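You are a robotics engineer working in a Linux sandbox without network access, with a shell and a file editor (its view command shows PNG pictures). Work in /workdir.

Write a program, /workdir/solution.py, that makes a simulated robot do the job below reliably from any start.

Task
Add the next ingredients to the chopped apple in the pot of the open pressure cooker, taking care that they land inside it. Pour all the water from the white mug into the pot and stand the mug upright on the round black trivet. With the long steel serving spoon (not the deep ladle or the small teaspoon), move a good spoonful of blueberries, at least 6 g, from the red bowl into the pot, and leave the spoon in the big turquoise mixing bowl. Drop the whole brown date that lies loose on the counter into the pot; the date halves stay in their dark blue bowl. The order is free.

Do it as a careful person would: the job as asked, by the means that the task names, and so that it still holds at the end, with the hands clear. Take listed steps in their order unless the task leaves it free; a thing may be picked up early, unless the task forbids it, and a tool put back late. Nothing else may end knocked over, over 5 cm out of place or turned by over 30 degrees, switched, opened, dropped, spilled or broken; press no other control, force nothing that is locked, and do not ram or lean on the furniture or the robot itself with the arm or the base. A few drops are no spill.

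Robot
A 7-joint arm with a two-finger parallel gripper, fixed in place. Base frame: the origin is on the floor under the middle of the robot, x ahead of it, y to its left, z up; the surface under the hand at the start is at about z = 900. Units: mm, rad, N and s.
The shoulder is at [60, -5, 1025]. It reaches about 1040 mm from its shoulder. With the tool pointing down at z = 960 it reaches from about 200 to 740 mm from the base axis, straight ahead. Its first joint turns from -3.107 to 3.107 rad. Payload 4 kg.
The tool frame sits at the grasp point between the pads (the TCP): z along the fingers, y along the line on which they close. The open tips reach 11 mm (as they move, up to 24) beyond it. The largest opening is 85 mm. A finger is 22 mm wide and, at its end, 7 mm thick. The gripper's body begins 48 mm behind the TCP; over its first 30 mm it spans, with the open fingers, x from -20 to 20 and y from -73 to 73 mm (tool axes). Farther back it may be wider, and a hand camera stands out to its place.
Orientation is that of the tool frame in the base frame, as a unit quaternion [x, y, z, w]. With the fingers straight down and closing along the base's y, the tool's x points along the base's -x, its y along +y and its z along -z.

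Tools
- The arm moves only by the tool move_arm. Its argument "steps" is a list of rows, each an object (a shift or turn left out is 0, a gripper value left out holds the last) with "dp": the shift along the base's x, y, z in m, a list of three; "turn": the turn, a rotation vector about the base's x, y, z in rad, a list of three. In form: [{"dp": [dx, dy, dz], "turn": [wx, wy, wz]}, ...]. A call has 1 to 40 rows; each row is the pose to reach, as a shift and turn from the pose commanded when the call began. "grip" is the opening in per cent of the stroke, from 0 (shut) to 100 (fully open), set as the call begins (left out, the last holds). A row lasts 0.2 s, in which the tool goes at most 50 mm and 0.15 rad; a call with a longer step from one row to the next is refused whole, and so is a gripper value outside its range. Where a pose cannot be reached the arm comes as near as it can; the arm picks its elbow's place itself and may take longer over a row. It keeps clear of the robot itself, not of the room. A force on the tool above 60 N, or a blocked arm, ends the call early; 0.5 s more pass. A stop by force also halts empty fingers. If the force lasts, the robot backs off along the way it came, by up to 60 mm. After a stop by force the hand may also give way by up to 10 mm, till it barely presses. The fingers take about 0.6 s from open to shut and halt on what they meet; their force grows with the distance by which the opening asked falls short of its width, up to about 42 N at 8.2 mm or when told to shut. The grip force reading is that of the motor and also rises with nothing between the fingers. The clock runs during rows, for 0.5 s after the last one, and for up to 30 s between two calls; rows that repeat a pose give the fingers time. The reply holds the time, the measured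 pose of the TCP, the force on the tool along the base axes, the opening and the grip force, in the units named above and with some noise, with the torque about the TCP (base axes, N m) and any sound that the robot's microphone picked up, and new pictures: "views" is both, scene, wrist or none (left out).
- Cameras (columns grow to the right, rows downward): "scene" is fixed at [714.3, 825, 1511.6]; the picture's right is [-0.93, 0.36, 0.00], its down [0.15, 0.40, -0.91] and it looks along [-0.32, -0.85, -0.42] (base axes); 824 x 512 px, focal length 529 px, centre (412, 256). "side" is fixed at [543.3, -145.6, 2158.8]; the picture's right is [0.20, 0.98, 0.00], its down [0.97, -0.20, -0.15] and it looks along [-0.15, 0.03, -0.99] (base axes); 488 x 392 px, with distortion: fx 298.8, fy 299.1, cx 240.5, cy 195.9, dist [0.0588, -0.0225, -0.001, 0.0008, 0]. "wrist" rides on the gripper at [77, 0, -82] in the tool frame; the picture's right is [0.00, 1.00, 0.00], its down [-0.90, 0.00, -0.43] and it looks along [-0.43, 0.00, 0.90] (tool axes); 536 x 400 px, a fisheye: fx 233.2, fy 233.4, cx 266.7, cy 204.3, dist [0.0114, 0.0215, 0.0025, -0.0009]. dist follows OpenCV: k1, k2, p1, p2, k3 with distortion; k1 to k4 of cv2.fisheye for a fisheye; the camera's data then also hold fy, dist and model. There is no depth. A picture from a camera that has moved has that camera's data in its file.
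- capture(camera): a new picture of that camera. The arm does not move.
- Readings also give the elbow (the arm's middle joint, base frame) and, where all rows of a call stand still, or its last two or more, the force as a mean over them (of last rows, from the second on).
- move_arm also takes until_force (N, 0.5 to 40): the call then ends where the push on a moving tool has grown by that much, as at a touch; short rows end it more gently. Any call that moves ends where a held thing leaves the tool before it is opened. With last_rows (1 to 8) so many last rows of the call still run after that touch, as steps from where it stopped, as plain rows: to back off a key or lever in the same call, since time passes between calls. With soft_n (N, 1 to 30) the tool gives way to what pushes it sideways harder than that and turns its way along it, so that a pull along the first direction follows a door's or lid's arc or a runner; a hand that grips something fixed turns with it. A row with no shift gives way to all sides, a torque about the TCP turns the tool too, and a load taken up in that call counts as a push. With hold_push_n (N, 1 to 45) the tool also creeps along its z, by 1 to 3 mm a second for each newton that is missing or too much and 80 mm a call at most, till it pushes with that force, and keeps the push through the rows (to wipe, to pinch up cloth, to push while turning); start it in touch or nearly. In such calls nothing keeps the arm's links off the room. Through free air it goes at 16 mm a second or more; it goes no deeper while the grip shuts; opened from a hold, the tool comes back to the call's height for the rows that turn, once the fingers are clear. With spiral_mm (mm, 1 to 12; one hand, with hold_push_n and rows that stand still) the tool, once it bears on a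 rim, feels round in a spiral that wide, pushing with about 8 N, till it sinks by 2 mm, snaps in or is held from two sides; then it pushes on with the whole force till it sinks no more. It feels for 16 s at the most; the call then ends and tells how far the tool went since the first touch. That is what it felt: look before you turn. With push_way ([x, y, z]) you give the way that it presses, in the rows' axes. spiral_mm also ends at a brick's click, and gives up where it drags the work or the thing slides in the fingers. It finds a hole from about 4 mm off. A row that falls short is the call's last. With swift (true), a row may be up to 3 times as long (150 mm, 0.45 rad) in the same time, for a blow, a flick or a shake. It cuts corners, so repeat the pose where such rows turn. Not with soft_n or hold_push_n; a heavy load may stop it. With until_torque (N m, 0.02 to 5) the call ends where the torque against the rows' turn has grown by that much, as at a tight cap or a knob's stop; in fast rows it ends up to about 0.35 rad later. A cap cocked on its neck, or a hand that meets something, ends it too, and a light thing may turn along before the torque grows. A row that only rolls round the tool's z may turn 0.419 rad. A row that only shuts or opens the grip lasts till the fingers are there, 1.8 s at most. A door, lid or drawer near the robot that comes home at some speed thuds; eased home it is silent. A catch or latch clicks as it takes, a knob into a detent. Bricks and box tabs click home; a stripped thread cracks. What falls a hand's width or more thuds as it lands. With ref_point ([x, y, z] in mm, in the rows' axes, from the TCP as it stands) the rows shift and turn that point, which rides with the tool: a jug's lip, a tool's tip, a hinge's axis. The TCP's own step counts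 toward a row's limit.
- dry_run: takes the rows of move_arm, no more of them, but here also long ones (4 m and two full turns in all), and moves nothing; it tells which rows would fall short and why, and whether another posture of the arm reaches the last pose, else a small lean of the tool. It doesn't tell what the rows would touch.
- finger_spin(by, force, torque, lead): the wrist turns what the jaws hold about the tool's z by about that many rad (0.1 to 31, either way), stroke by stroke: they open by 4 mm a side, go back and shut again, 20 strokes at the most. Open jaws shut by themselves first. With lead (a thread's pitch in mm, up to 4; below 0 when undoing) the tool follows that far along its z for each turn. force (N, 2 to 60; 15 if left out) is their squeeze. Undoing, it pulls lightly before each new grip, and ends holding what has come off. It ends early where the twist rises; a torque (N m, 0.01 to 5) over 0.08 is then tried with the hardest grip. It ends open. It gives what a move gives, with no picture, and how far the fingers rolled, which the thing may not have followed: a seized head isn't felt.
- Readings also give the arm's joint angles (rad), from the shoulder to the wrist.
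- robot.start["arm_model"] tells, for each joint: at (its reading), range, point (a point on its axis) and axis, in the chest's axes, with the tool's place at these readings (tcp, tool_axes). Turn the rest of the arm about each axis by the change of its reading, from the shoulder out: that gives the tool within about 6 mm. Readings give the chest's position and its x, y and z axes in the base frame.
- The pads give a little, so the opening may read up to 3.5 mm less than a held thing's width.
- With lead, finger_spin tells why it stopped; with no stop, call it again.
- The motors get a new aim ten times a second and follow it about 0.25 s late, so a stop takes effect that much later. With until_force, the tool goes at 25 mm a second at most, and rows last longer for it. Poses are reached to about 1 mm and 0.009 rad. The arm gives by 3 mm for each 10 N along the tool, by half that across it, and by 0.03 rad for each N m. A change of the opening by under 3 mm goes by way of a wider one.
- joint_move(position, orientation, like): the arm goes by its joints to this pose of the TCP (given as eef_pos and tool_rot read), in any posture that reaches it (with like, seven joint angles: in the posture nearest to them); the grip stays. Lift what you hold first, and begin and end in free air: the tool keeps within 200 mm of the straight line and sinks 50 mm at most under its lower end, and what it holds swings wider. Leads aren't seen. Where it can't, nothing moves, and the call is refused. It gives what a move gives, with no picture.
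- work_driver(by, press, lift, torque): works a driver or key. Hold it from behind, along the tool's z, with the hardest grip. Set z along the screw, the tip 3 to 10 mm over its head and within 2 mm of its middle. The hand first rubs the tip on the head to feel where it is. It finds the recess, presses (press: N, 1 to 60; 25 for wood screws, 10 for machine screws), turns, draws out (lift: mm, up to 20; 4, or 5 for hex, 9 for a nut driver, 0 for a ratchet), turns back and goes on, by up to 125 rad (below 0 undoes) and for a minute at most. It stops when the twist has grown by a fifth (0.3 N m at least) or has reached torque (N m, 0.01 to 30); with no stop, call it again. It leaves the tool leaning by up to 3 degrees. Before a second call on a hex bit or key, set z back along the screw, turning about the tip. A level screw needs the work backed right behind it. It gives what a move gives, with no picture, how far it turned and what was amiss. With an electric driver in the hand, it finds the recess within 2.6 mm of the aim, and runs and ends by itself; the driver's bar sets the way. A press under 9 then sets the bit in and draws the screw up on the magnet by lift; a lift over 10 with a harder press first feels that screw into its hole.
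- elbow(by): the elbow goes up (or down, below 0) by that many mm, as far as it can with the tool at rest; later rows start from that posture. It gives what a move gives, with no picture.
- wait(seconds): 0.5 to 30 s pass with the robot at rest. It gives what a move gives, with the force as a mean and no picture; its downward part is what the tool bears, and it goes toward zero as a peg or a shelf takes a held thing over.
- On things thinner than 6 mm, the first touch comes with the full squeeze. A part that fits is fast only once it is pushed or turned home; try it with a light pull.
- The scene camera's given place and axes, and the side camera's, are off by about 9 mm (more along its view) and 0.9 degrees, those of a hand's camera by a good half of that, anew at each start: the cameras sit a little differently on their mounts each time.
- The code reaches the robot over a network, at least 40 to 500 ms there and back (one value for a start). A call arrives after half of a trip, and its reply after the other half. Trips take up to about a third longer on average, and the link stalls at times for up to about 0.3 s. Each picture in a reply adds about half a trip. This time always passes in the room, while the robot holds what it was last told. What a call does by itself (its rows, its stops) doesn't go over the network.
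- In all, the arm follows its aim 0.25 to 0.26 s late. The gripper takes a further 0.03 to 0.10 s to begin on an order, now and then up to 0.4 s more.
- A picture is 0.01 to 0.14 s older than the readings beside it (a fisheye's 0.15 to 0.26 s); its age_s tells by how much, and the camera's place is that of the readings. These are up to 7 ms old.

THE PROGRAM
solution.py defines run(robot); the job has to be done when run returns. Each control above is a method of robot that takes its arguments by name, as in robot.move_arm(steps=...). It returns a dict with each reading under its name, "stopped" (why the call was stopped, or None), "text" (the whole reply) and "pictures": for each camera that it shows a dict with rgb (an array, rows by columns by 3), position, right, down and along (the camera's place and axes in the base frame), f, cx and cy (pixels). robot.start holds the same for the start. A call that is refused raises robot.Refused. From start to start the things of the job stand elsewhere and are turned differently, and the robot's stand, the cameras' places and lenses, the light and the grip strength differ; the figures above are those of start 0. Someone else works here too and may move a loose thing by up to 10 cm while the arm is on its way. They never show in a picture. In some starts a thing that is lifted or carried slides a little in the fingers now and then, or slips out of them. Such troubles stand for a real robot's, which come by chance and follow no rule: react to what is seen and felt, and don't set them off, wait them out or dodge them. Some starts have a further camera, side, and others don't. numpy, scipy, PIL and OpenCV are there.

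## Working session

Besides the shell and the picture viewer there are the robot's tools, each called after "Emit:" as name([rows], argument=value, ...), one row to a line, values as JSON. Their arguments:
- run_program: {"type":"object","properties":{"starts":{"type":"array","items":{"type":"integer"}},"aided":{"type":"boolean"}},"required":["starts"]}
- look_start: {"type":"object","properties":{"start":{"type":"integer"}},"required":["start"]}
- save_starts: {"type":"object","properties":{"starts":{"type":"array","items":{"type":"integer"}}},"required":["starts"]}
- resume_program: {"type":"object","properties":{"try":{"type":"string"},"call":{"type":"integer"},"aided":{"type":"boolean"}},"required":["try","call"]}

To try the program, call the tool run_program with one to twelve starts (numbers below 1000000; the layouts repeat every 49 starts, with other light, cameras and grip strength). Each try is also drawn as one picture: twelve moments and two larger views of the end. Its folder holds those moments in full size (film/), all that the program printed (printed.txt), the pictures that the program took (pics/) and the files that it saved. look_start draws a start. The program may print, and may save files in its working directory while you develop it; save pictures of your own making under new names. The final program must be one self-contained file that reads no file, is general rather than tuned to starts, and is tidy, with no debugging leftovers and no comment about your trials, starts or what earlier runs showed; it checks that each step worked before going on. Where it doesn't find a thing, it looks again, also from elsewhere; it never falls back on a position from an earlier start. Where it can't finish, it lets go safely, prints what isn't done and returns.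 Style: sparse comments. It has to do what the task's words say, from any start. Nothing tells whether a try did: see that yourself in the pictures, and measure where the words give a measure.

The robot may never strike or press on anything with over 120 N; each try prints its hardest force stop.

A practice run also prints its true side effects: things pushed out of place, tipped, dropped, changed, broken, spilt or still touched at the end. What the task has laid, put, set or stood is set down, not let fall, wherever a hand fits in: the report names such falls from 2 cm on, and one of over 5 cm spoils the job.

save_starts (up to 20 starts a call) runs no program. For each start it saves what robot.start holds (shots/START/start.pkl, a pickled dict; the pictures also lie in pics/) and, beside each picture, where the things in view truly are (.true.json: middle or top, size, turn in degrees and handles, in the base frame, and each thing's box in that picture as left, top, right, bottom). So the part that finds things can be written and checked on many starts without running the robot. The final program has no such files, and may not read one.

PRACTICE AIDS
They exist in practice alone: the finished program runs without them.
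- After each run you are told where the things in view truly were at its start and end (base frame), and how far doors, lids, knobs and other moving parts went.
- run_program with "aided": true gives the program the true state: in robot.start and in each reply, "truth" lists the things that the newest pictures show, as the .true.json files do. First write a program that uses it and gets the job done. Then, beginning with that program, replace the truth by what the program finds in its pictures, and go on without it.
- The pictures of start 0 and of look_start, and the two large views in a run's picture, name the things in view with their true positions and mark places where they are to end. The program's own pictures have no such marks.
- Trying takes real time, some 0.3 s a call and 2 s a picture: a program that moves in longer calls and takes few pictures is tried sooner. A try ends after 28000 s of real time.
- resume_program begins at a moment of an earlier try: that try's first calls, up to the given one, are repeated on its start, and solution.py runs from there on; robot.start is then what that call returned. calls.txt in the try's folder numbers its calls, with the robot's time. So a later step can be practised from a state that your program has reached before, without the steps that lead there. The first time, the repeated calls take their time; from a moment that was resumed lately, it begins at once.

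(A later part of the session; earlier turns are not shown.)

```bash
cd /workdir; cat dev/p2.py dev/p3.py
```

```text
# ---------------------------------------------------------------- pictures

WOOD = np.array([130.0, 85.0, 52.0])


def tone(rgb, name):
    """How much each pixel has a kind of colour, from 0 to 1."""
    def above(value, low, high):
        return np.clip((value - low) / (high - low), 0, 1)
    r, g, b = np.moveaxis(np.log((cv2.GaussianBlur(rgb, (0, 0), 0.7) + 6) / (WOOD + 6)), -1, 0).astype(np.float32)
    light, red, blue = 0.4 * r + 0.6 * g, r - g, b - g
    grey = above(0.8 * blue - red, 0.18, 0.48)
    plain = grey * above(red, -1.1, -0.7) * above(blue, -0.15, 0.1)
    dark = above(-light, 0.45, 0.95)
    black = above(-light, 0.2, 0.9) * above(-red, -0.2, 0.0)
    return {
        'foreign': lambda: np.maximum.reduce([grey, above(red, 0.12, 0.32), dark, above(-red, 0.15, 0.3), above(-blue, 0.25, 0.5)]),
        'white': lambda: plain * above(light, -0.35, 0.25),
        'steel': lambda: np.maximum(plain, above(-light, 0.7, 1.1) * above(-red, -0.15, 0.0)),
        'iron': lambda: plain * above(-light, -0.25, 0.1),
        'black': lambda: black,
        'light': lambda: 1 - black,
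        'red': lambda: above(red, 0.5, 1.0),
        'teal': lambda: above(-red, 0.8, 1.3) * above(blue, -0.2, 0.05),
        'brown': lambda: above(red, -0.08, 0.15) * above(-red, -1.3, -1.0) * above(red - light, 0.15, 0.75),
        'apple': lambda: above(-blue, -0.2, -0.05) * above(light, -0.3, 0.1) * above(-red, 0.05, 0.2),
    }[name]().astype(np.float32)


class View:
    """One picture with its camera. mount is the camera's turn (rad) and shift (mm) on its mount, in its own axes."""

    def __init__(self, picture, mount, width=85.0, held=()):
        self.picture, self.mount = picture, mount
        self.given = np.column_stack([picture['right'], picture['down'], picture['along']])
        self.focal = np.array([picture['f'], picture.get('fy', picture['f'])])
        self.centre = np.array([picture['cx'], picture['cy']])
        self.k = np.r_[1, picture['dist']][::-1]
        self.rgb = picture['rgb'].astype(np.float32)
        self.open = self.unblocked(width, held)
        self.tones = {}
        self.balance()
        self.log = np.log(cv2.GaussianBlur(self.rgb, (0, 0), 0.7) + 15)

    def pose(self):
        return self.picture['position'] + self.given @ self.mount[3:], self.given @ turn(self.mount[:3])

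    def lens(self, c):
        r = np.hypot(c[..., 0], c[..., 1]) + 1e-9
        theta = np.arctan2(r, c[..., 2])
        return c[..., :2] * (theta * np.polyval(self.k, theta ** 2) / r)[..., None] * self.focal + self.centre

    def project(self, points):
        origin, axes = self.pose()
        return self.lens((points - origin) @ axes)

    def on_plane(self, pixels, z):
        xy = (np.asarray(pixels, float) - self.centre) / self.focal
        r = np.hypot(xy[..., 0], xy[..., 1]) + 1e-9
        theta = r
        for _ in range(8):
            theta = r / np.polyval(self.k, theta ** 2)
        origin, axes = self.pose()
        ray = np.concatenate([xy * (np.sin(theta) / r)[..., None], np.cos(theta)[..., None]], -1) @ axes.T
        return origin + ray * ((z - origin[2]) / np.minimum(ray[..., 2], -1e-3))[..., None]

    def unblocked(self, width, held):
        """Pixels that show the room and not the hand, what it holds or the lens's dark edge."""
        mask = np.zeros(self.rgb.shape[:2], np.uint8)
        cv2.circle(mask, tuple(int(c) for c in self.centre), int(1.1 * self.focal[0]), 1, -1)
        for points in [box_points(box, 12) for box in hand_boxes(width)[:5]] + list(held):
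            pixels = self.lens((points - CAMERA_AT) @ CAMERA_AXES)
            cv2.fillConvexPoly(mask, cv2.convexHull(np.clip(pixels, -999, 999).astype(np.int32)), 0)
        return cv2.erode(mask, np.ones((19, 19), np.uint8)).astype(np.float32)

    def balance(self):
        """Scale the colours so that the counter's wood has the same colour in every picture."""
        r, g, b = np.moveaxis(cv2.GaussianBlur(self.rgb, (0, 0), 1.5) + 2, -1, 0)
        wood = (self.open > 0) & (r > 1.15 * g) & (r < 2.1 * g) & (g > 1.12 * b) & (g < 2.4 * b) & (r > 40)
        if wood.sum() > 500:
            self.rgb *= (WOOD / np.median(self.rgb[wood], axis=0)).astype(np.float32)

    def tone(self, name):
        if name not in self.tones:
            self.tones[name] = tone(self.rgb, name)
        return self.tones[name]

    def sample(self, image, points):
        pixels = self.project(points).astype(np.float32)
        return cv2.remap(image, pixels[..., 0], pixels[..., 1], cv2.INTER_LINEAR)


def grid(centre, half, step, z):
    a = np.arange(-round(half / step), round(half / step) + 1) * step
    x, y = np.meshgrid(centre[0] + a, centre[1] + a, indexing='ij')
    return np.dstack([x, y, np.full_like(x, z)])


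def peak_offset(score, i, j):
    def vertex(a, b, c):
        return 0.5 * (a - c) / min(a - 2 * b + c, -1e-9)
    return np.array([vertex(*score[i - 1:i + 2, j]), vertex(*score[i, j - 1:j + 2])])


def calibrate(views, mount):
    """Fit the mount so that the counter's grain lies at the same place in all views; gives how many patches agree."""
    step, half = 1.5, 22
    middle = np.mean([v.picture['position'] for v in views], axis=0)
    points = grid(middle, 640, step, COUNTER)
    for reach in (14, 3):
        maps = []
        for v in views:
            steep = np.hypot(*(points - v.pose()[0]).T[:2]).T < 1.2 * (v.pose()[0][2] - COUNTER)
            good = v.sample(v.open * (v.tone('foreign') < 0.6), points) * steep > 0.99
            good = cv2.erode(good.astype(np.uint8), np.ones((7, 7), np.uint8)).astype(np.float32)
            grey = v.sample(np.log(v.rgb[..., 0] + v.rgb[..., 1] + 10), points) * good
            fine, broad = (cv2.GaussianBlur(grey, (0, 0), s) / (cv2.GaussianBlur(good, (0, 0), s) + 1e-6) for s in (1.3, 6))
            maps.append(((fine - broad) * good, cv2.blur(good, (2 * half + 1,) * 2)))
        pairs = []
        for a in range(len(views)):
            for b in range(a):
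                pixels = []
                edge = half + reach
                for i, j in np.argwhere(np.minimum(maps[a][1], maps[b][1])[edge:-edge:30, edge:-edge:30] > 0.9) * 30 + edge:
                    score = cv2.matchTemplate(maps[b][0][i - edge:i + edge + 1, j - edge:j + edge + 1],
                                              maps[a][0][i - half:i + half + 1, j - half:j + half + 1], cv2.TM_CCOEFF_NORMED)
                    m, n = np.unravel_index(score.argmax(), score.shape)
                    if score[m, n] > 0.45 and 0 < m < 2 * reach and 0 < n < 2 * reach:
                        shift = (np.array([m, n]) - reach + peak_offset(score, m, n)) * step
                        pixels.append([views[a].project(points[i, j]), views[b].project(points[i, j] + at(shift, 0))])
                if pixels:
                    pairs.append((views[a], views[b], np.array(pixels)))

        def misfit(x):
            mount[:] = x
            errors = [(a.on_plane(px[:, 0], COUNTER) - b.on_plane(px[:, 1], COUNTER))[:, :2].ravel() for a, b, px in pairs]
            return np.concatenate(errors + [x / [0.02, 0.02, 0.02, 10, 10, 10]])
        for scale in (3.0, 0.6):
            fit = least_squares(misfit, mount.copy(), loss='cauchy', f_scale=scale, x_scale=[0.003] * 3 + [1] * 3)
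            mount[:] = fit.x
    return int((np.abs(fit.fun) < 1).sum()) // 2


# ---------------------------------------------------------------- the things: sizes in mm, heights above the counter

MUG_RADIUS, MUG_HEIGHT, TRIVET_HEIGHT, POT_HEIGHT, APPLE_HEIGHT, SPOON_TIP = 39.0, 95.0, 18.0, 225.0, 155.0, 134.0


def spoon_half_width(s):
    handle = np.interp(s, [-134, -129, -100, -37, 35, 48, 56], [3, 8.5, 9, 6.5, 4, 5, 10], 0, 0)
    bowl = 28.1 * np.sqrt(np.clip(1 - ((s - 89) / np.where(s < 89, 37.5, 45)) ** 2, 0, 1))
    return np.maximum(handle, bowl)


def spoon_height(s):
    return np.interp(s, [-134, -100, -70, 0, 35, 55], [1, 2, 5, 16.5, 21, 19.5])


def outline(x, y, z):
    """Points of a closed, counter-clockwise outline and their outward normals."""
    points = np.column_stack(np.broadcast_arrays(x, y, z)).astype(float)
    along = np.roll(points, -1, 0) - np.roll(points, 1, 0)
    normals = np.cross(along, UP)
    return points, normals / np.linalg.norm(normals, axis=1, keepdims=True)


def oval(a, b, z, n=72):
    t = np.arange(n) * 2 * np.pi / n
    return outline(a * np.cos(t), b * np.sin(t), z)


def spoon_outline(first=-SPOON_TIP, inset=0.0):
    s = np.r_[-134, -132, np.arange(-128, 50, 6), 89 + np.cos(np.linspace(2.7, 0.1, 22)) * np.linspace(37.5, 45, 22)]
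    s = s[s >= first]
    w, z = spoon_half_width(s), spoon_height(s)
    points, normals = outline(np.r_[s, s[::-1]], np.r_[-w, w[::-1]], np.r_[z, z[::-1]])
    return points - inset * normals, normals


def ring(inner, outer, stretch=1.0):
    return lambda x, y: (np.hypot(x / stretch, y) >= inner) & (np.hypot(x / stretch, y) <= outer)


def spoon_part(first, last):
    return lambda x, y: (np.abs(y) < spoon_half_width(x)) & (x >= first) & (x <= last)


def spoon_border(x, y):
    def within(margin):
        return (np.abs(y) < spoon_half_width(x * SPOON_TIP / (SPOON_TIP + margin)) + margin) & (np.abs(x) < SPOON_TIP + margin)
    return within(14) & ~within(4)


# height and size of the top, turns to try, (colour, weight, area) of its look, colour inside its edge, that edge, least score
Shape = namedtuple('Shape', 'z size turns areas edge_tone edge least')
SHAPES = {
    'mug': Shape(MUG_HEIGHT, 52, [0], [('white', 1, ring(32, 39)), ('steel', 0.3, ring(0, 25)), ('white', -0.3, ring(0, 20)),
                                       ('white', -0.8, ring(42, 50))], 'white', oval(39.3, 39.3, MUG_HEIGHT), 0.45),
    'date': Shape(10, 38, rad(np.arange(0, 180, 15)), [('brown', 1, ring(0, 11.5, 1.75)), ('brown', -0.7, ring(15, 21, 1.6)),
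                                                       ('foreign', -1, ring(15, 21, 1.6))], 'brown', oval(21.5, 12.3, 10, 36), 0.3),
    'spoon': Shape(14, 150, rad(np.arange(0, 360, 4)), [('steel', 0.55, spoon_part(-134, 50)), ('steel', 0.45, spoon_part(50, 134)),
                                                        ('foreign', -1, spoon_border)], 'steel', spoon_outline(), 0.45),
    'trivet': Shape(15, 106, [0], [('iron', 0.8, ring(82, 90)), ('iron', 0.3, ring(0, 80)), ('iron', -1, ring(94, 104))],
                    'iron', oval(89.5, 89.5, 15), 0.45),
    'red bowl': Shape(54, 100, [0], [('red', 1, ring(72, 86)), ('red', -0.5, ring(0, 30)), ('red', -0.7, ring(90, 99))],
                      'red', oval(87, 87, 54), 0.5),
    'mixing bowl': Shape(85, 120, [0], [('teal', 1, ring(70, 104)), ('teal', -0.7, ring(108, 118))], 'teal', oval(105, 105, 85), 0.5),
    'pot': Shape(POT_HEIGHT, 118, [0], [('black', 1, ring(102, 116)), ('black', -0.7, ring(0, 98)), ('apple', 0.5, ring(0, 85))],
                 'light', oval(99, 99, POT_HEIGHT), 0.35),
}
Place = namedtuple('Place', 'p yaw score pitch', defaults=[0.0])


def tone_maps(views, names, points):
    """Colours at the points, averaged over the views that show them, steep views counting most."""
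    total, weight = 0, 0
    for v in views:
        ray = v.pose()[0] - points
        layers = v.sample(np.dstack([v.open] + [v.tone(n) for n in names]), points)
        w = (layers[..., :1] > 0.99) * (ray[..., 2:] ** 2 / (ray ** 2).sum(-1, keepdims=True)) ** 2
        total, weight = total + w * layers[..., 1:], weight + w
    return (total / (weight + 1e-6)).astype(np.float32), weight[..., 0]


def search(views, name, centre, reach, least=None, taken=()):
    """The best match of a thing's look within reach of the centre, at its height and not inside a taken tube, or None."""
    shape = SHAPES[name]
    step = 3.0 if reach > 300 else 2.0
    points = grid(centre, reach + shape.size, step, centre[2] + shape.z)
    names = sorted({area[0] for area in shape.areas})
    maps = tone_maps(views, names, points)[0]
    for x, y, _, radius, top in taken:
        if top > shape.z + centre[2] - COUNTER:
            maps[np.hypot(points[..., 0] - x, points[..., 1] - y) < radius] = 0
    local = grid([0, 0], shape.size, step, 0)
    n = len(local) // 2
    points = points[n:-n, n:-n]
    far = np.hypot(points[..., 0] - centre[0], points[..., 1] - centre[1]) > reach
    best = Place(None, 0, -1)
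    for yaw in shape.turns:
        x, y, _ = np.moveaxis(local @ rz(yaw), -1, 0)
        pattern = np.zeros(x.shape + (len(names),), np.float32)
        for colour, weight, area in shape.areas:
            pattern[..., names.index(colour)] += weight * area(x, y) / area(x, y).sum()
        score = cv2.matchTemplate(maps.reshape(maps.shape[:2] + (-1,)), pattern, cv2.TM_CCORR) - far
        if score.max() > best.score:
            best = Place(at(points[np.unravel_index(score.argmax(), score.shape)], centre[2]), yaw, float(score.max()))
    return best if best.score >= (least or shape.least) else None


def edge_score(view, colour, points, normals, blur):
    """How much stronger a colour is just inside an outline than just outside it."""
    pixels = view.project(points)
    across = view.project(points + normals) - pixels
    across *= blur / (np.linalg.norm(across, axis=1, keepdims=True) + 1e-9)

    def read(image, where):
        return ndimage.map_coordinates(image, where.T[::-1], order=1)
    seen = read(view.open, pixels)
    step = read(view.tone(colour), pixels - across) - read(view.tone(colour), pixels + across)
    return (step * seen).sum() / max(seen.sum(), 0.4 * len(seen))


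def contrast(view, points, normals, blur, clear):
    """How clear an edge of any colour lies along each of several outlines."""
    pixels = view.project(points)
    across = view.project(points + normals) - pixels
    across *= blur / np.linalg.norm(across, axis=-1, keepdims=True)
    inner, outer = (cv2.remap(view.log, (pixels + side * across).astype(np.float32), None, cv2.INTER_LINEAR) for side in (-1, 1))
    return np.tanh(np.linalg.norm(inner - outer, axis=-1) / clear).mean(-1)


def climb(score, steps, blurs=(4.0, 1.8)):
    x = np.zeros(len(steps))
    for blur in blurs:
        simplex = x + np.vstack([np.zeros(len(x)), np.diag(steps) * blur / 4])
        result = minimize(lambda x: -score(x, blur), x, method='Nelder-Mead',
                          options={'initial_simplex': simplex, 'xatol': 0.02, 'fatol': 1e-4, 'maxfev': 300})
        x = result.x
    return x, -result.fun


def refine(view, name, place):
    """Move a thing's outline onto its edge in the picture."""
    shape = SHAPES[name]
    points, normals = shape.edge
    turning = len(shape.turns) > 1

    def pose(x):
        return place.p + at(x, 0), place.yaw + (x[2] / shape.size if turning else 0)

    def score(x, blur):
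        p, yaw = pose(x)
        R = rz(yaw)
        return edge_score(view, shape.edge_tone, p + points @ R.T, normals @ R.T, blur)
    x, best = climb(score, [3.0] * (2 + turning))
    return Place(*pose(x), best)


def propped_spoon(views, dropped):
    """The spoon by its handle's edges, at any height and pitch below where it was dropped; None unless it lies propped up."""
    points, normals = spoon_outline()
    points, normals = points[points[:, 0] < 60], normals[points[:, 0] < 60]
    under = at(dropped.p, COUNTER)

    def scores(x, blur, every=1):
        turns = Rotation.from_euler('ZY', x[:, 3:] / 100 + [dropped.yaw, 0]).as_matrix().transpose(0, 2, 1)
        moved = under + x[:, None, :3] + points[::every] @ turns
        return np.mean([contrast(v, moved, normals[::every] @ turns, blur, 0.7) for v in views], axis=0)

    def polish(start):
        x, score = climb(lambda x, blur: scores((start + x)[None], blur)[0], [8.0] * 5)
        x += start
        return Place(under + x[:3], dropped.yaw + x[3] / 100, score, x[4] / 100)
    starts = np.random.default_rng(0).uniform([-40, -40, 0, -30, -40], [40, 40, dropped.p[2] - COUNTER + 15, 30, 80], (30000, 5))
    best = max(map(polish, starts[scores(starts, 5, 3).argsort()[-15:]]), key=lambda place: place.score)
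    return best if best.score > 0.6 and best.p[2] > COUNTER + 8 else None


def best_bearing(views, colour, place, inside, outside):
    """The turn about a place that brings the inside points onto a colour and the outside points off it."""
    yaws = rad(np.arange(0, 360, 2))
    turns = Rotation.from_rotvec(np.outer(yaws, UP)).as_matrix()
    score = 0
    for sign, points in ((1, inside), (-1, outside)):
        maps, weight = tone_maps(views, [colour], place.p + np.einsum('aij,nj->ani', turns, points))
        seen = weight > 0
        score = score + sign * (maps[..., 0] * seen).sum(1) / np.maximum(seen.sum(1), 0.3 * len(points))
    score = ndimage.uniform_filter1d(score, 3, mode='wrap')
    return place._replace(yaw=yaws[score.argmax()])


def mug_handle(views, mug):
    x, z = np.array([46, 52, 58, 64, 69, 72]), np.array([84, 85, 84, 79, 70, 58])

    def strips(*offsets):
        return np.vstack([np.column_stack([x, 0 * x + y, z]) for y in offsets])
    return best_bearing(views, 'white', mug, strips(-4, 0, 4), strips(-14, -11, 11, 14))


def cooker_lid(views, pot):
    def disc(*radii):
        y, z, _ = np.vstack([oval(r, r, 0, 36)[0] for r in radii]).T
        return np.column_stack([140 + 0.17 * z, y, 328 + z])
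    return best_bearing(views, 'white', pot, disc(40, 80, 100, 112), disc(132, 145))


def share(view, colour, centre, radius):
    """The share of a level disc that has a colour, so far as the picture shows the disc."""
    points = grid(centre, radius, 2.0, centre[2])
    seen = view.sample(view.open, points) * (np.linalg.norm(points - centre, axis=-1) < radius)
    return float((view.sample(view.tone(colour), points) * seen).sum() / max(seen.sum(), 1))


def count_berries(view, spoon):
    """How many berries show in the bowl of a spoon with this pose. Their mirror images in the steel are darker."""
    points = grid([91, 0], 45, 0.5, 17)
    s, y, _ = np.moveaxis(points, -1, 0)
    rgb = cv2.GaussianBlur(view.sample(view.rgb, spoon[0] + points @ spoon[1].T), (0, 0), 1.2)
    r, g, b = np.moveaxis(rgb + 6, -1, 0)
    purple = np.clip((np.sqrt(r * b) / g - 1.1) / 0.15, 0, 1) * np.clip(rgb.mean(-1) / 20 - 1, 0, 1)
    purple = cv2.GaussianBlur(purple * ((np.abs(y) < spoon_half_width(s) - 3) & (s > 58) & (s < 132)), (0, 0), 4)
    count = 0
    while purple.max() > 0.25:
        cv2.circle(purple, cv2.minMaxLoc(purple)[3], 16, 0, -1)
        count += 1
    return count
```

```bash
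cd /workdir; cat dev/p4.py; cat dev/dbg.py
```

```text
# ---------------------------------------------------------------- planning

DATE_OPENING, SPOON_OPENING, LAY_PITCH, CARRY_PITCH, HANDLE_SLOPE = 52, 34, 33, -7, 0.15
# The way of the spoon's tip through the berries: ahead of the bowl's middle, above the counter, and the spoon's pitch.
SCOOP = [(45, 110, 0), (40, 70, 8), (20, 45, 30), (-25, 35, 58), (-28, 12, 58), (5, 11, 44), (40, 12, 31), (54, 15, 26),
         (62, 24, 21), (68, 35, 15), (73, 48, 9), (62, 68, 0), (50, 95, -5), (45, 135, CARRY_PITCH)]
# Each thing as upright tubes in its own frame: x, y, inner radius, outer radius, height.
TUBES = {
    'mug': [(0, 0, 0, 40, 95), (50, 0, 0, 9, 88), (68, 0, 0, 9, 88)],
    'date': [(-9, 0, 0, 13, 19), (9, 0, 0, 13, 19)],
    'spoon': [(s, 0, 0, spoon_half_width(s) + 3, spoon_height(s) + 2) for s in range(-126, 120, 18)],
    'trivet': [(0, 0, 0, 90, TRIVET_HEIGHT)],
    'red bowl': [(0, 0, 76, 88, 55), (0, 0, 0, 80, 26)],
    'mixing bowl': [(0, 0, 94, 106, 86), (0, 0, 80, 106, 40)],
    'pot': [(0, 0, 88, 137, POT_HEIGHT + 2), (0, 0, 0, 155, 190), (-130, 0, 0, 40, 220)]
    + [(163, y, 0, 35, 335 + np.sqrt(121 ** 2 - (1.2 * y) ** 2)) for y in range(-100, 101, 25)],
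}
BODIES = {
    'date': np.vstack([oval(21, 12, z, 10)[0] for z in (0, 19)]),
    'spoon': np.vstack([spoon_outline()[0][::2], oval(26, 17, 4, 12)[0] + [90, 0, 0], [[92, 0, 0]]]),
    'mug': np.vstack([oval(39, 39, z, 16)[0] for z in (0, 32, 64, 95)] + [box_points((48, 77, -7, 7, 12, 87), 20)]),
}
# What shows of a held thing: its outlines, the contrast of a clear edge, the least score,
# how far under the TCP the pads hold it, and how far it may slide (along, up, aside, pitch, roll).
Rims = namedtuple('Rims', 'outlines contrast least depth slides')
RIMS = {'spoon': Rims([spoon_outline(30, 0.4)], 0.7, 0.58, 15, (8, 3, 1.5, 90, 14)),
        'mug': Rims([oval(r, r, z, 36) for r, z in ((39.3, 95), (36.3, 95), (35, 6))], 0.25, 0.6, 0, (9, 45, 2, 25, 0.5))}
# A held thing, with the tool's pose in the thing's frame, now and as it was taken.
Load = namedtuple('Load', 'name grip first', defaults=[None])
Plan = namedtuple('Plan', 'cost poses load', defaults=[None])


def frame(place):
    return place.p, rz(place.yaw) @ ry(place.pitch)


def load_points(load):
    """A held thing's surface in the tool frame."""
    return (BODIES[load.name] - load.grip[0]) @ load.grip[1]


def carried(width, load):
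    return np.vstack([hand_points(width)] + ([load_points(load)] if load else []))


def refit(view, load, pose):
    """The load as a picture shows it, for it may have slid or turned between the pads; None if the picture is unclear."""
    rims, (p, R) = RIMS[load.name], load.first
    pivot = p - rims.depth * UP
    points, normals = (np.vstack(part) for part in zip(*rims.outlines))
    points, normals, axle = (points - pivot) @ R, normals @ R, (pivot - p) @ R
    ways = np.array([np.cross(R[:, 1], UP), UP, R[:, 1]]) @ R
    handle = ry(-HANDLE_SLOPE)[:, 0] @ R

    def tilts(slides):
        return turn(np.outer(slides[:, 3] / 100, [0, 1, 0])) @ turn(np.outer(slides[:, 4] / 30, handle))

    def scores(slides, blur):
        turns = (pose[1] @ tilts(slides)).transpose(0, 2, 1)
        moved = pose[0] + pose[1] @ axle + (points + (slides[:, :3] @ ways)[:, None]) @ turns
        return contrast(view, moved, normals @ turns, blur, rims.contrast) - 0.05 * ((slides / rims.slides) ** 2).sum(1)
    along, up, _, _, roll = (np.arange(-(n // step), n // step + 1) * step for n, step in zip(rims.slides, (1, 3, 1, 1, 4)))
    coarse = np.array(list(product(along, up, [0], np.arange(-64, 33, 2), roll)))
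    start = coarse[scores(coarse, 2.5).argmax()]
    x, score = climb(lambda x, blur: scores((start + x)[None], blur)[0], [2.0] * 5, (2.5, 1.5))
    x += start
    x[4] *= abs(x[4]) > 6
    tilt = tilts(x[None])[0]
    grip = inverse((axle + tilt @ (x[:3] @ ways - pivot @ R), tilt @ R.T))
    refit.score = score; refit.x = x  # DEV
    return load._replace(grip=grip) if score > rims.least else None


def low_grip(x, height, width, heading, lean):
    """A grip on something flat, with the pads just off the counter."""
    z = 2.5 + fingertip(width) * np.cos(lean) + 11 * np.sin(lean)
    return at([x, 0] - (z - height) * np.tan(lean) * flat(heading)[:2], z), tool(heading, lean)


class Room:
    """Where things stand, and which ways of doing a step keep the hand clear of them."""

    def __init__(self, arm):
        self.arm, self.places, self.clutter, self.tried = arm, {}, [], []

    def tubes(self, skip):
        tubes = self.clutter + [(*self.arm.shoulder[:2], 0, 60, 250)]
        for name, place in self.places.items():
            if name not in skip:
                for x, y, inner, outer, top in TUBES[name]:
                    x, y, top = place.p + frame(place)[1] @ [x, y, top] - COUNTER * UP
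                    tubes.append((x, y, inner, outer, top))
        return np.array(tubes)

    def clearance(self, points, tubes, enough):
        points = points[points[:, 2].argsort()] - [0, 0, COUNTER]
        outside = np.maximum(points[:, :2].min(0) - tubes[:, :2], tubes[:, :2] - points[:, :2].max(0)).max(1)
        for x, y, inner, outer, top in tubes[(outside < tubes[:, 3] + enough) & (tubes[:, 4] + enough > points[0, 2])]:
            low = points[:np.searchsorted(points[:, 2], top + enough)]
            r = np.hypot(low[:, 0] - x, low[:, 1] - y)
            side = np.maximum(np.maximum(inner - r, r - outer), 0)
            enough = np.hypot(side, np.maximum(low[:, 2] - top, 0)).min(initial=enough)
        return enough

    def choose(self, plans, width, skip=(), enough=15.0, spare=0.08, then=None):
        """The plan that does best on its own cost, clearance, ease for the arm and not having been tried; None if none is safe."""
        tubes = self.tubes(skip)
        best = Plan(np.inf, None)
        for plan in sorted(plans, key=lambda plan: plan.cost):
            if plan.cost >= best.cost:
                break
            postures = [self.arm.posture(*pose) for pose in plan.poses]
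            if not all(posture and posture.margin > spare for posture in postures):
                continue
            strains = [(0.2 - s.margin, 0.35 - s.bend, -0.15 - s.q[1], 0.55 - s.q[3]) for s in postures]
            strain = np.max(strains, axis=0).clip(0) @ [60, 10, 15, 30]
            cost = plan.cost + strain + 5 * sum(apart(plan.poses[0], pose) < 60 for pose in self.tried)
            if cost >= best.cost:
                continue
            body = carried(width, plan.load)
            room = min(self.clearance(np.vstack([p + body @ R.T for p, R in plan.poses]), tubes, enough),
                       self.clearance(np.vstack([np.linspace(s.wrist, s.elbow, 6) for s in postures]), tubes, enough + 60) - 60)
            cost += 30 * (1 - room / enough)
            if room > 3 and cost < best.cost:
                cost += then(plan) if then else 0
                best = plan._replace(cost=cost) if cost < best.cost else best
        return best if best.poses else None

    def headings(self, name, step=15):
        """Headings at a thing, with a small cost for turning away from the radial one."""
        radial = self.arm.azimuth(self.places[name].p)
        return [(radial + rad(a), abs(a) / 30) for a in range(-165, 166, step)]

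    def route(self, end, load):
        """A way to a pose: up, in toward the base if need be, round, out and down."""
        def moved(pose, z, radius=np.inf):
            r = min(gap(self.arm.shoulder, pose[0]), radius)
            return at(self.arm.shoulder + r * flat(self.arm.azimuth(pose[0])), z), pose[1]
        plans, start, width = [], self.arm.pose, round(self.arm.width)
        levels = []
        for p, R in (start, end):
            lowest = p[2] + (carried(width, load) @ R[2]).min() - COUNTER
            lifts = {max(height - lowest, 0) for height in (70, 110, 180, 240, 290, 340)}
            levels.append([(p[2] + lift, lift / 300 + max(110 - lowest - lift, 0) / 3) for lift in lifts])
        for (a, up), (b, down), (i, radius) in product(*levels, enumerate((np.inf, 540, 450, 380))):
            stops = [moved(start, a), moved(start, a, radius), moved(end, b, radius), moved(end, b)]
            poses = stops[:1] + [pose for pair in zip(stops, stops[1:]) for pose in self.arm.arc(*pair)]
            plans.append(Plan(up + down + 0.4 * i, poses, load))
        plan = self.choose(plans, width, enough=45, spare=0)
        return plan and plan.poses + [end]

    def viewpoint(self, name, load, level):
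        """A pose that shows a thing, clear of the fingers and of what they hold."""
        shape, plans = SHAPES[name], []
        target = self.places[name].p + shape.z * UP
        leans = [angles(load.grip[1])[1]] if level else rad([15, 35, 55])
        distance, low = 200 + shape.size, 0.5 - shape.size / (200 + shape.size)
        sights = [(-np.sin(low), 0, np.cos(low))]
        if load and load.name in RIMS:
            distance, sights = distance + 65, [(-0.1, -0.55, 0.83), (-0.1, 0.55, 0.83)]
        for (heading, cost), lean, sight, more in product(self.headings(name, 30), leans, sights, (0, 60, 120)):
            R = tool(heading, lean)
            p = target - R @ (CAMERA_AT + np.multiply(sight, distance + more))
            plans.append(Plan(cost + 3 * lean + more / 30, [(p, R)], load))
        return self.choose(plans, round(self.arm.width), enough=40)

    # Each plan below starts at a pose from which the camera sees its thing, and which is free from above.

    def take_date(self):
        plans = []
        for side, skew, lean in product((0, 180), (0, -15, 15, -30, 30), (0, 15, 30)):
            grip = low_grip(0, 10, 23, rad(side + skew), rad(lean))
            pose = compose(frame(self.places['date']), grip)
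            turned = abs(wrap(angles(pose[1])[0] - self.arm.azimuth(pose[0])))
            plans.append(Plan(abs(skew) / 4 + lean / 8 + turned, [shifted(pose, z * UP) for z in (70, 35, 0)]))
        return self.choose(plans, DATE_OPENING, ['date'])

    def set_down(self, load, origin):
        """Level, at or near the place where the thing was taken."""
        plans, inward = [], bearing(origin[0], self.places['pot'].p)
        for shift, aside, yaw in product((0, 35), (0, -40, 40), (0, -12, 12, -24, 24)):
            pose = compose((origin[0] + shift * flat(inward + rad(aside)), rz(rad(yaw)) @ origin[1]), load.grip)
            plans.append(Plan((shift + abs(aside) + abs(yaw)) / 10, [shifted(pose, z * UP) for z in (80, 10)], load))
        return self.choose(plans, round(self.arm.width), spare=0)

    def drop_date(self, load):
        plans = []
        for (heading, cost), lean, z in product(self.headings('pot'), (35, 45, 55, 65), (235, 250, 270)):
            pose = pinned(np.array([0, 0, 15.0]), self.places['pot'].p + z * UP, tool(heading, rad(lean)))
            before = shifted(pose, 110 * UP - 110 * flat(heading))
            plans.append(Plan(cost + z / 8 + lean / 20, [before, shifted(pose, 40 * UP - 30 * flat(heading)), pose], load))
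        return self.choose(plans, DATE_OPENING)

    def take_spoon(self):
        """A skewed grip is the last resort: it turns the spoon, which then rolls on its bowl."""
        plans, spoon = [], self.places['spoon']
        leans, spots = ((35, 0), (30, 2), (25, 5), (20, 8), (14, 25), (8, 40)), range(-45, 31, 5) if spoon.pitch else [5]
        for (lean, cost), skew, s in product(leans, (0, -9, 9, -18, 18), spots):
            pose = compose(frame(spoon), low_grip(s, spoon_height(s), 9, rad(skew), rad(lean)))
            plans.append(Plan(cost + 5 * abs(skew) + abs(s - 5), [shifted(pose, z * UP) for z in (80, 40, 0)]))
        return self.choose(plans, SPOON_OPENING, ['spoon'], enough=7 if spoon.pitch else 15)

    def spoon_poses(self, load, name, heading, steps, point=(SPOON_TIP, 0, 19.5)):
        """Tool poses for steps of the spoon's tip: how far ahead of a thing's middle, how high, pitch and roll."""
        return [compose(pinned(np.array(point), self.places[name].p + x * flat(heading) + z * UP,
                               rz(heading) @ ry(rad(pitch)) @ rx(rad(roll))), load.grip) for x, z, pitch, roll in steps]

    def scoop(self, load):
        steps = [(x, z, pitch, 0) for x, z, pitch in SCOOP]
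        plans = [Plan(cost, self.spoon_poses(load, 'red bowl', heading, steps), load) for heading, cost in self.headings('red bowl')]
        return self.choose(plans, 10, ['red bowl'])

    def tip_spoon(self, load):
        plans = []
        for (heading, cost), side, (x, nose) in product(self.headings('pot'), (-1, 1), ((0, 0), (-15, 0), (-25, -8))):
            for z in (245, 260, 275):
                steps = [(x - 130, 285, CARRY_PITCH, 0), (x - 60, 280, CARRY_PITCH, 0), (x, 265, nose, 0)]
                steps += [(x, z, nose + 30 * (roll / 90) ** 2, side * roll) for roll in range(18, 91, 18)]
                plans.append(Plan(cost + (z - 245 - x) / 5, self.spoon_poses(load, 'pot', heading, steps, (90, 0, 15)), load))
        return self.choose(plans, 10)

    def lay_spoon(self, load):
        """The handle sticks out over the rim, and should be out of the way of the mug on the trivet."""
        plans, trivet = [], self.places.get('trivet')
        steps = [(30, 150, 15, 0), (45, 70, LAY_PITCH, 0), (50, 32, LAY_PITCH, 0), (50, 6, LAY_PITCH, 0)]
        for heading, cost in self.headings('mixing bowl'):
            end = self.places['mixing bowl'].p - 190 * flat(heading)
            crowding = max(200 - gap(end, trivet.p), 0) / 10 if trivet else 0
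            plans.append(Plan(cost + crowding, self.spoon_poses(load, 'mixing bowl', heading, steps), load))
        return self.choose(plans, SPOON_OPENING, ['mixing bowl'])

    def take_mug(self):
        """The pads go on the mug's body, with its handle beyond them or under the palm."""
        mug, plans = frame(self.places['mug']), []
        grips = [(a, lean, 71, abs(a) / 15 + abs(lean - 55) / 5) for a in range(-54, 55, 9) for lean in (45, 55, 65)]
        grips += [(180 + a, 50, 78, 8 + abs(a) / 10) for a in range(-20, 21, 10)]
        for a, lean, z, cost in grips:
            pose = compose(mug, (at(-2 * flat(rad(a)), z), tool(rad(a), rad(lean))))
            back = -flat(angles(pose[1])[0])
            turned = abs(wrap(angles(pose[1])[0] - self.arm.azimuth(pose[0])))
            plans.append(Plan(cost + 2 * turned, [shifted(pose, d * back + z * UP) for d, z in ((60, 50), (42, 6), (0, 0))]))

        def rest(plan):
            load = Load('mug', compose(inverse(mug), plan.poses[-1]))
            pour, stand = self.pour(load), self.stand_mug(load)
            return 0.3 * (pour.cost + stand.cost) if pour and stand else np.inf
        return self.choose(plans, 85, ['mug'], then=rest)

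    def pour(self, load):
        """The lip stays over the pot's middle, and is a part of the rim away from both the fingers and the handle."""
        plans, ahead, tilts = [], angles(load.grip[1])[0], rad(np.arange(0, 137, 17))
        lifts = np.maximum(MUG_HEIGHT * np.cos(tilts) - 27, 0) + np.maximum(-110 * np.cos(tilts) - 27, 0)
        for (heading, cost), side, short, z in product(self.headings('pot')[6:-6], (-60, -72, 60, 72), (0, 20), (270, 290, 310)):
            lip, way = ahead + rad(side), heading + rad(side)
            if abs(wrap(lip)) > rad(55):
                spot = self.places['pot'].p - 10 * flat(way) - short * flat(heading)
                poses = [compose(pinned(at(MUG_RADIUS * flat(lip), MUG_HEIGHT), spot + (z + lift) * UP,
                                        rz(way) @ ry(tilt) @ rz(-lip)), load.grip) for tilt, lift in zip(tilts, lifts)]
                cost += (z - 270 + short + abs(side) - 60) / 4
                poses.insert(0, shifted(poses[0], -150 * flat(heading)))
                plans += [Plan(cost, poses, load), Plan(cost + 25, poses[:-1], load)]
        return self.choose(plans, 78, ['mug'])

    def stand_mug(self, load):
        plans, ahead = [], angles(load.grip[1])[0]
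        steps = ((250, 90), (60, 60), (0, 40), (0, 12), (0, 0))
        for (heading, cost), aside in product(self.headings('trivet'), (0, -45, 45)):
            pose = compose((self.places['trivet'].p + TRIVET_HEIGHT * UP, rz(heading - ahead)), load.grip)
            poses = [shifted(pose, z * UP - d * flat(heading + rad(aside))) for d, z in steps]
            plans.append(Plan(cost + abs(aside) / 45, poses, load))
        return self.choose(plans, 85, ['mug', 'trivet'], enough=25)


import pickle, time
class Spy:
    """dev only: logs every call"""
    def __init__(s, robot):
        s._r = robot; s.start = robot.start; s.Refused = robot.Refused; s.log = []; s.shots = []; s.tag = ''; s.last = robot.start
        s.truth = {}
        for t in robot.start.get('truth') or []: s.truth[t['name']] = t
    def __getattr__(s, name):
        def call(**kw):
            try: r = getattr(s._r, name)(**kw)
            except s.Refused as e: s.say('REFUSED', name, e); raise
            for t in r.get('truth') or []: s.truth[t['name']] = t
            if 'eef_pos' in r: s.last = r
            s.log.append((name, s.tag, kw, {k: v for k, v in r.items() if k not in ('pictures', 'truth')}))
            for c, pic in (r.get('pictures') or {}).items():
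                s.shots.append(dict(pic, cam=c, tag=s.tag, call=len(s.log), eef=s.last['eef_pos'], quat=s.last['tool_rot'], width=s.last['width'], truth=r.get('truth')))
            if name == 'dry_run': s.say('  dry', r['text'])
            if name not in ('capture', 'dry_run'):
                extra = [l for l in r['text'].split('\n') if l.split(':')[0] not in ('time_s','eef_pos','tool_rot','wrist_force','moment','width','finger_force','joint angles','elbow','chest position','chest axes','mean force',"joints allow a turn about the tool's z of")]
                h, l, b = np.degrees(angles(Rotation.from_quat(r['tool_rot']).as_matrix()))
                s.say('  #%d %s t%.0f p%s h%.0f l%.0f b%.0f F%s M%s w%s f%s q%s %s' % (len(s.log), name[:4], r['time_s'], r['eef_pos'], h, l, b, r['wrist_force'], r['moment'], r['width'], r['finger_force'], np.round(r['joint angles'], 1).tolist(), ' | '.join(extra)))
            return r
        return call
    def say(s, *a):
        with open('log.txt', 'a') as f: print(*a, file=f)
    def save(s):
        st = dict(s.start)
        pickle.dump(dict(shots=s.shots, log=s.log, start=st), open('data.pkl', 'wb'))
    def seen(s, name, place):
        tn = {'spoon': 'serving spoon', 'red bowl': 'blueberry bowl', 'pot': 'inner pot'}.get(name, name); t = s.truth.get(tn); e = ''
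        if t:
            c = at(t['centre'], 0) - (19 * flat(rad(t['yaw'])) if name == 'mug' else 0)
            e = 'err %s dyaw %.0f' % ((place.p - c)[:2].round(1), np.degrees(wrap(place.yaw - rad(t['yaw']))))
        s.say('SEEN', s.tag, name, place.p.round(1), 'yaw %.0f score %.2f' % (np.degrees(place.yaw), place.score), e)
    def note(s, cook):
        if cook.load: s.shots[-1].update(grip=tuple(cook.load.grip), load=cook.load.name)
        s.shots[-1]['mount'] = cook.mount.copy(); s.shots[-1]['places'] = {n: tuple(p) for n, p in cook.room.places.items()}
    def held(s, old, new, pose, score):
        slide = np.linalg.norm(load_points(new) - load_points(old), axis=1).max()
        t = s.truth.get({'spoon': 'serving spoon'}.get(old.name, old.name)); e = ''
        for load in (old, new):
            p, R = compose(pose, inverse(load.grip)); c = p + R @ ([19, 0, 47.5] if load.name == 'mug' else [0, 0, 10.8])
            if t: e += ' | %s dtilt %.0f' % ((np.array(t['centre']) - c).round(0), t['tilt'] - np.degrees(np.arccos(R[2, 2])))
        s.shots[-1]['fit'] = tuple(new.grip)
        s.say('HELD', s.tag, old.name, 'score %.2f slide %.1f' % (score, slide), e)
```

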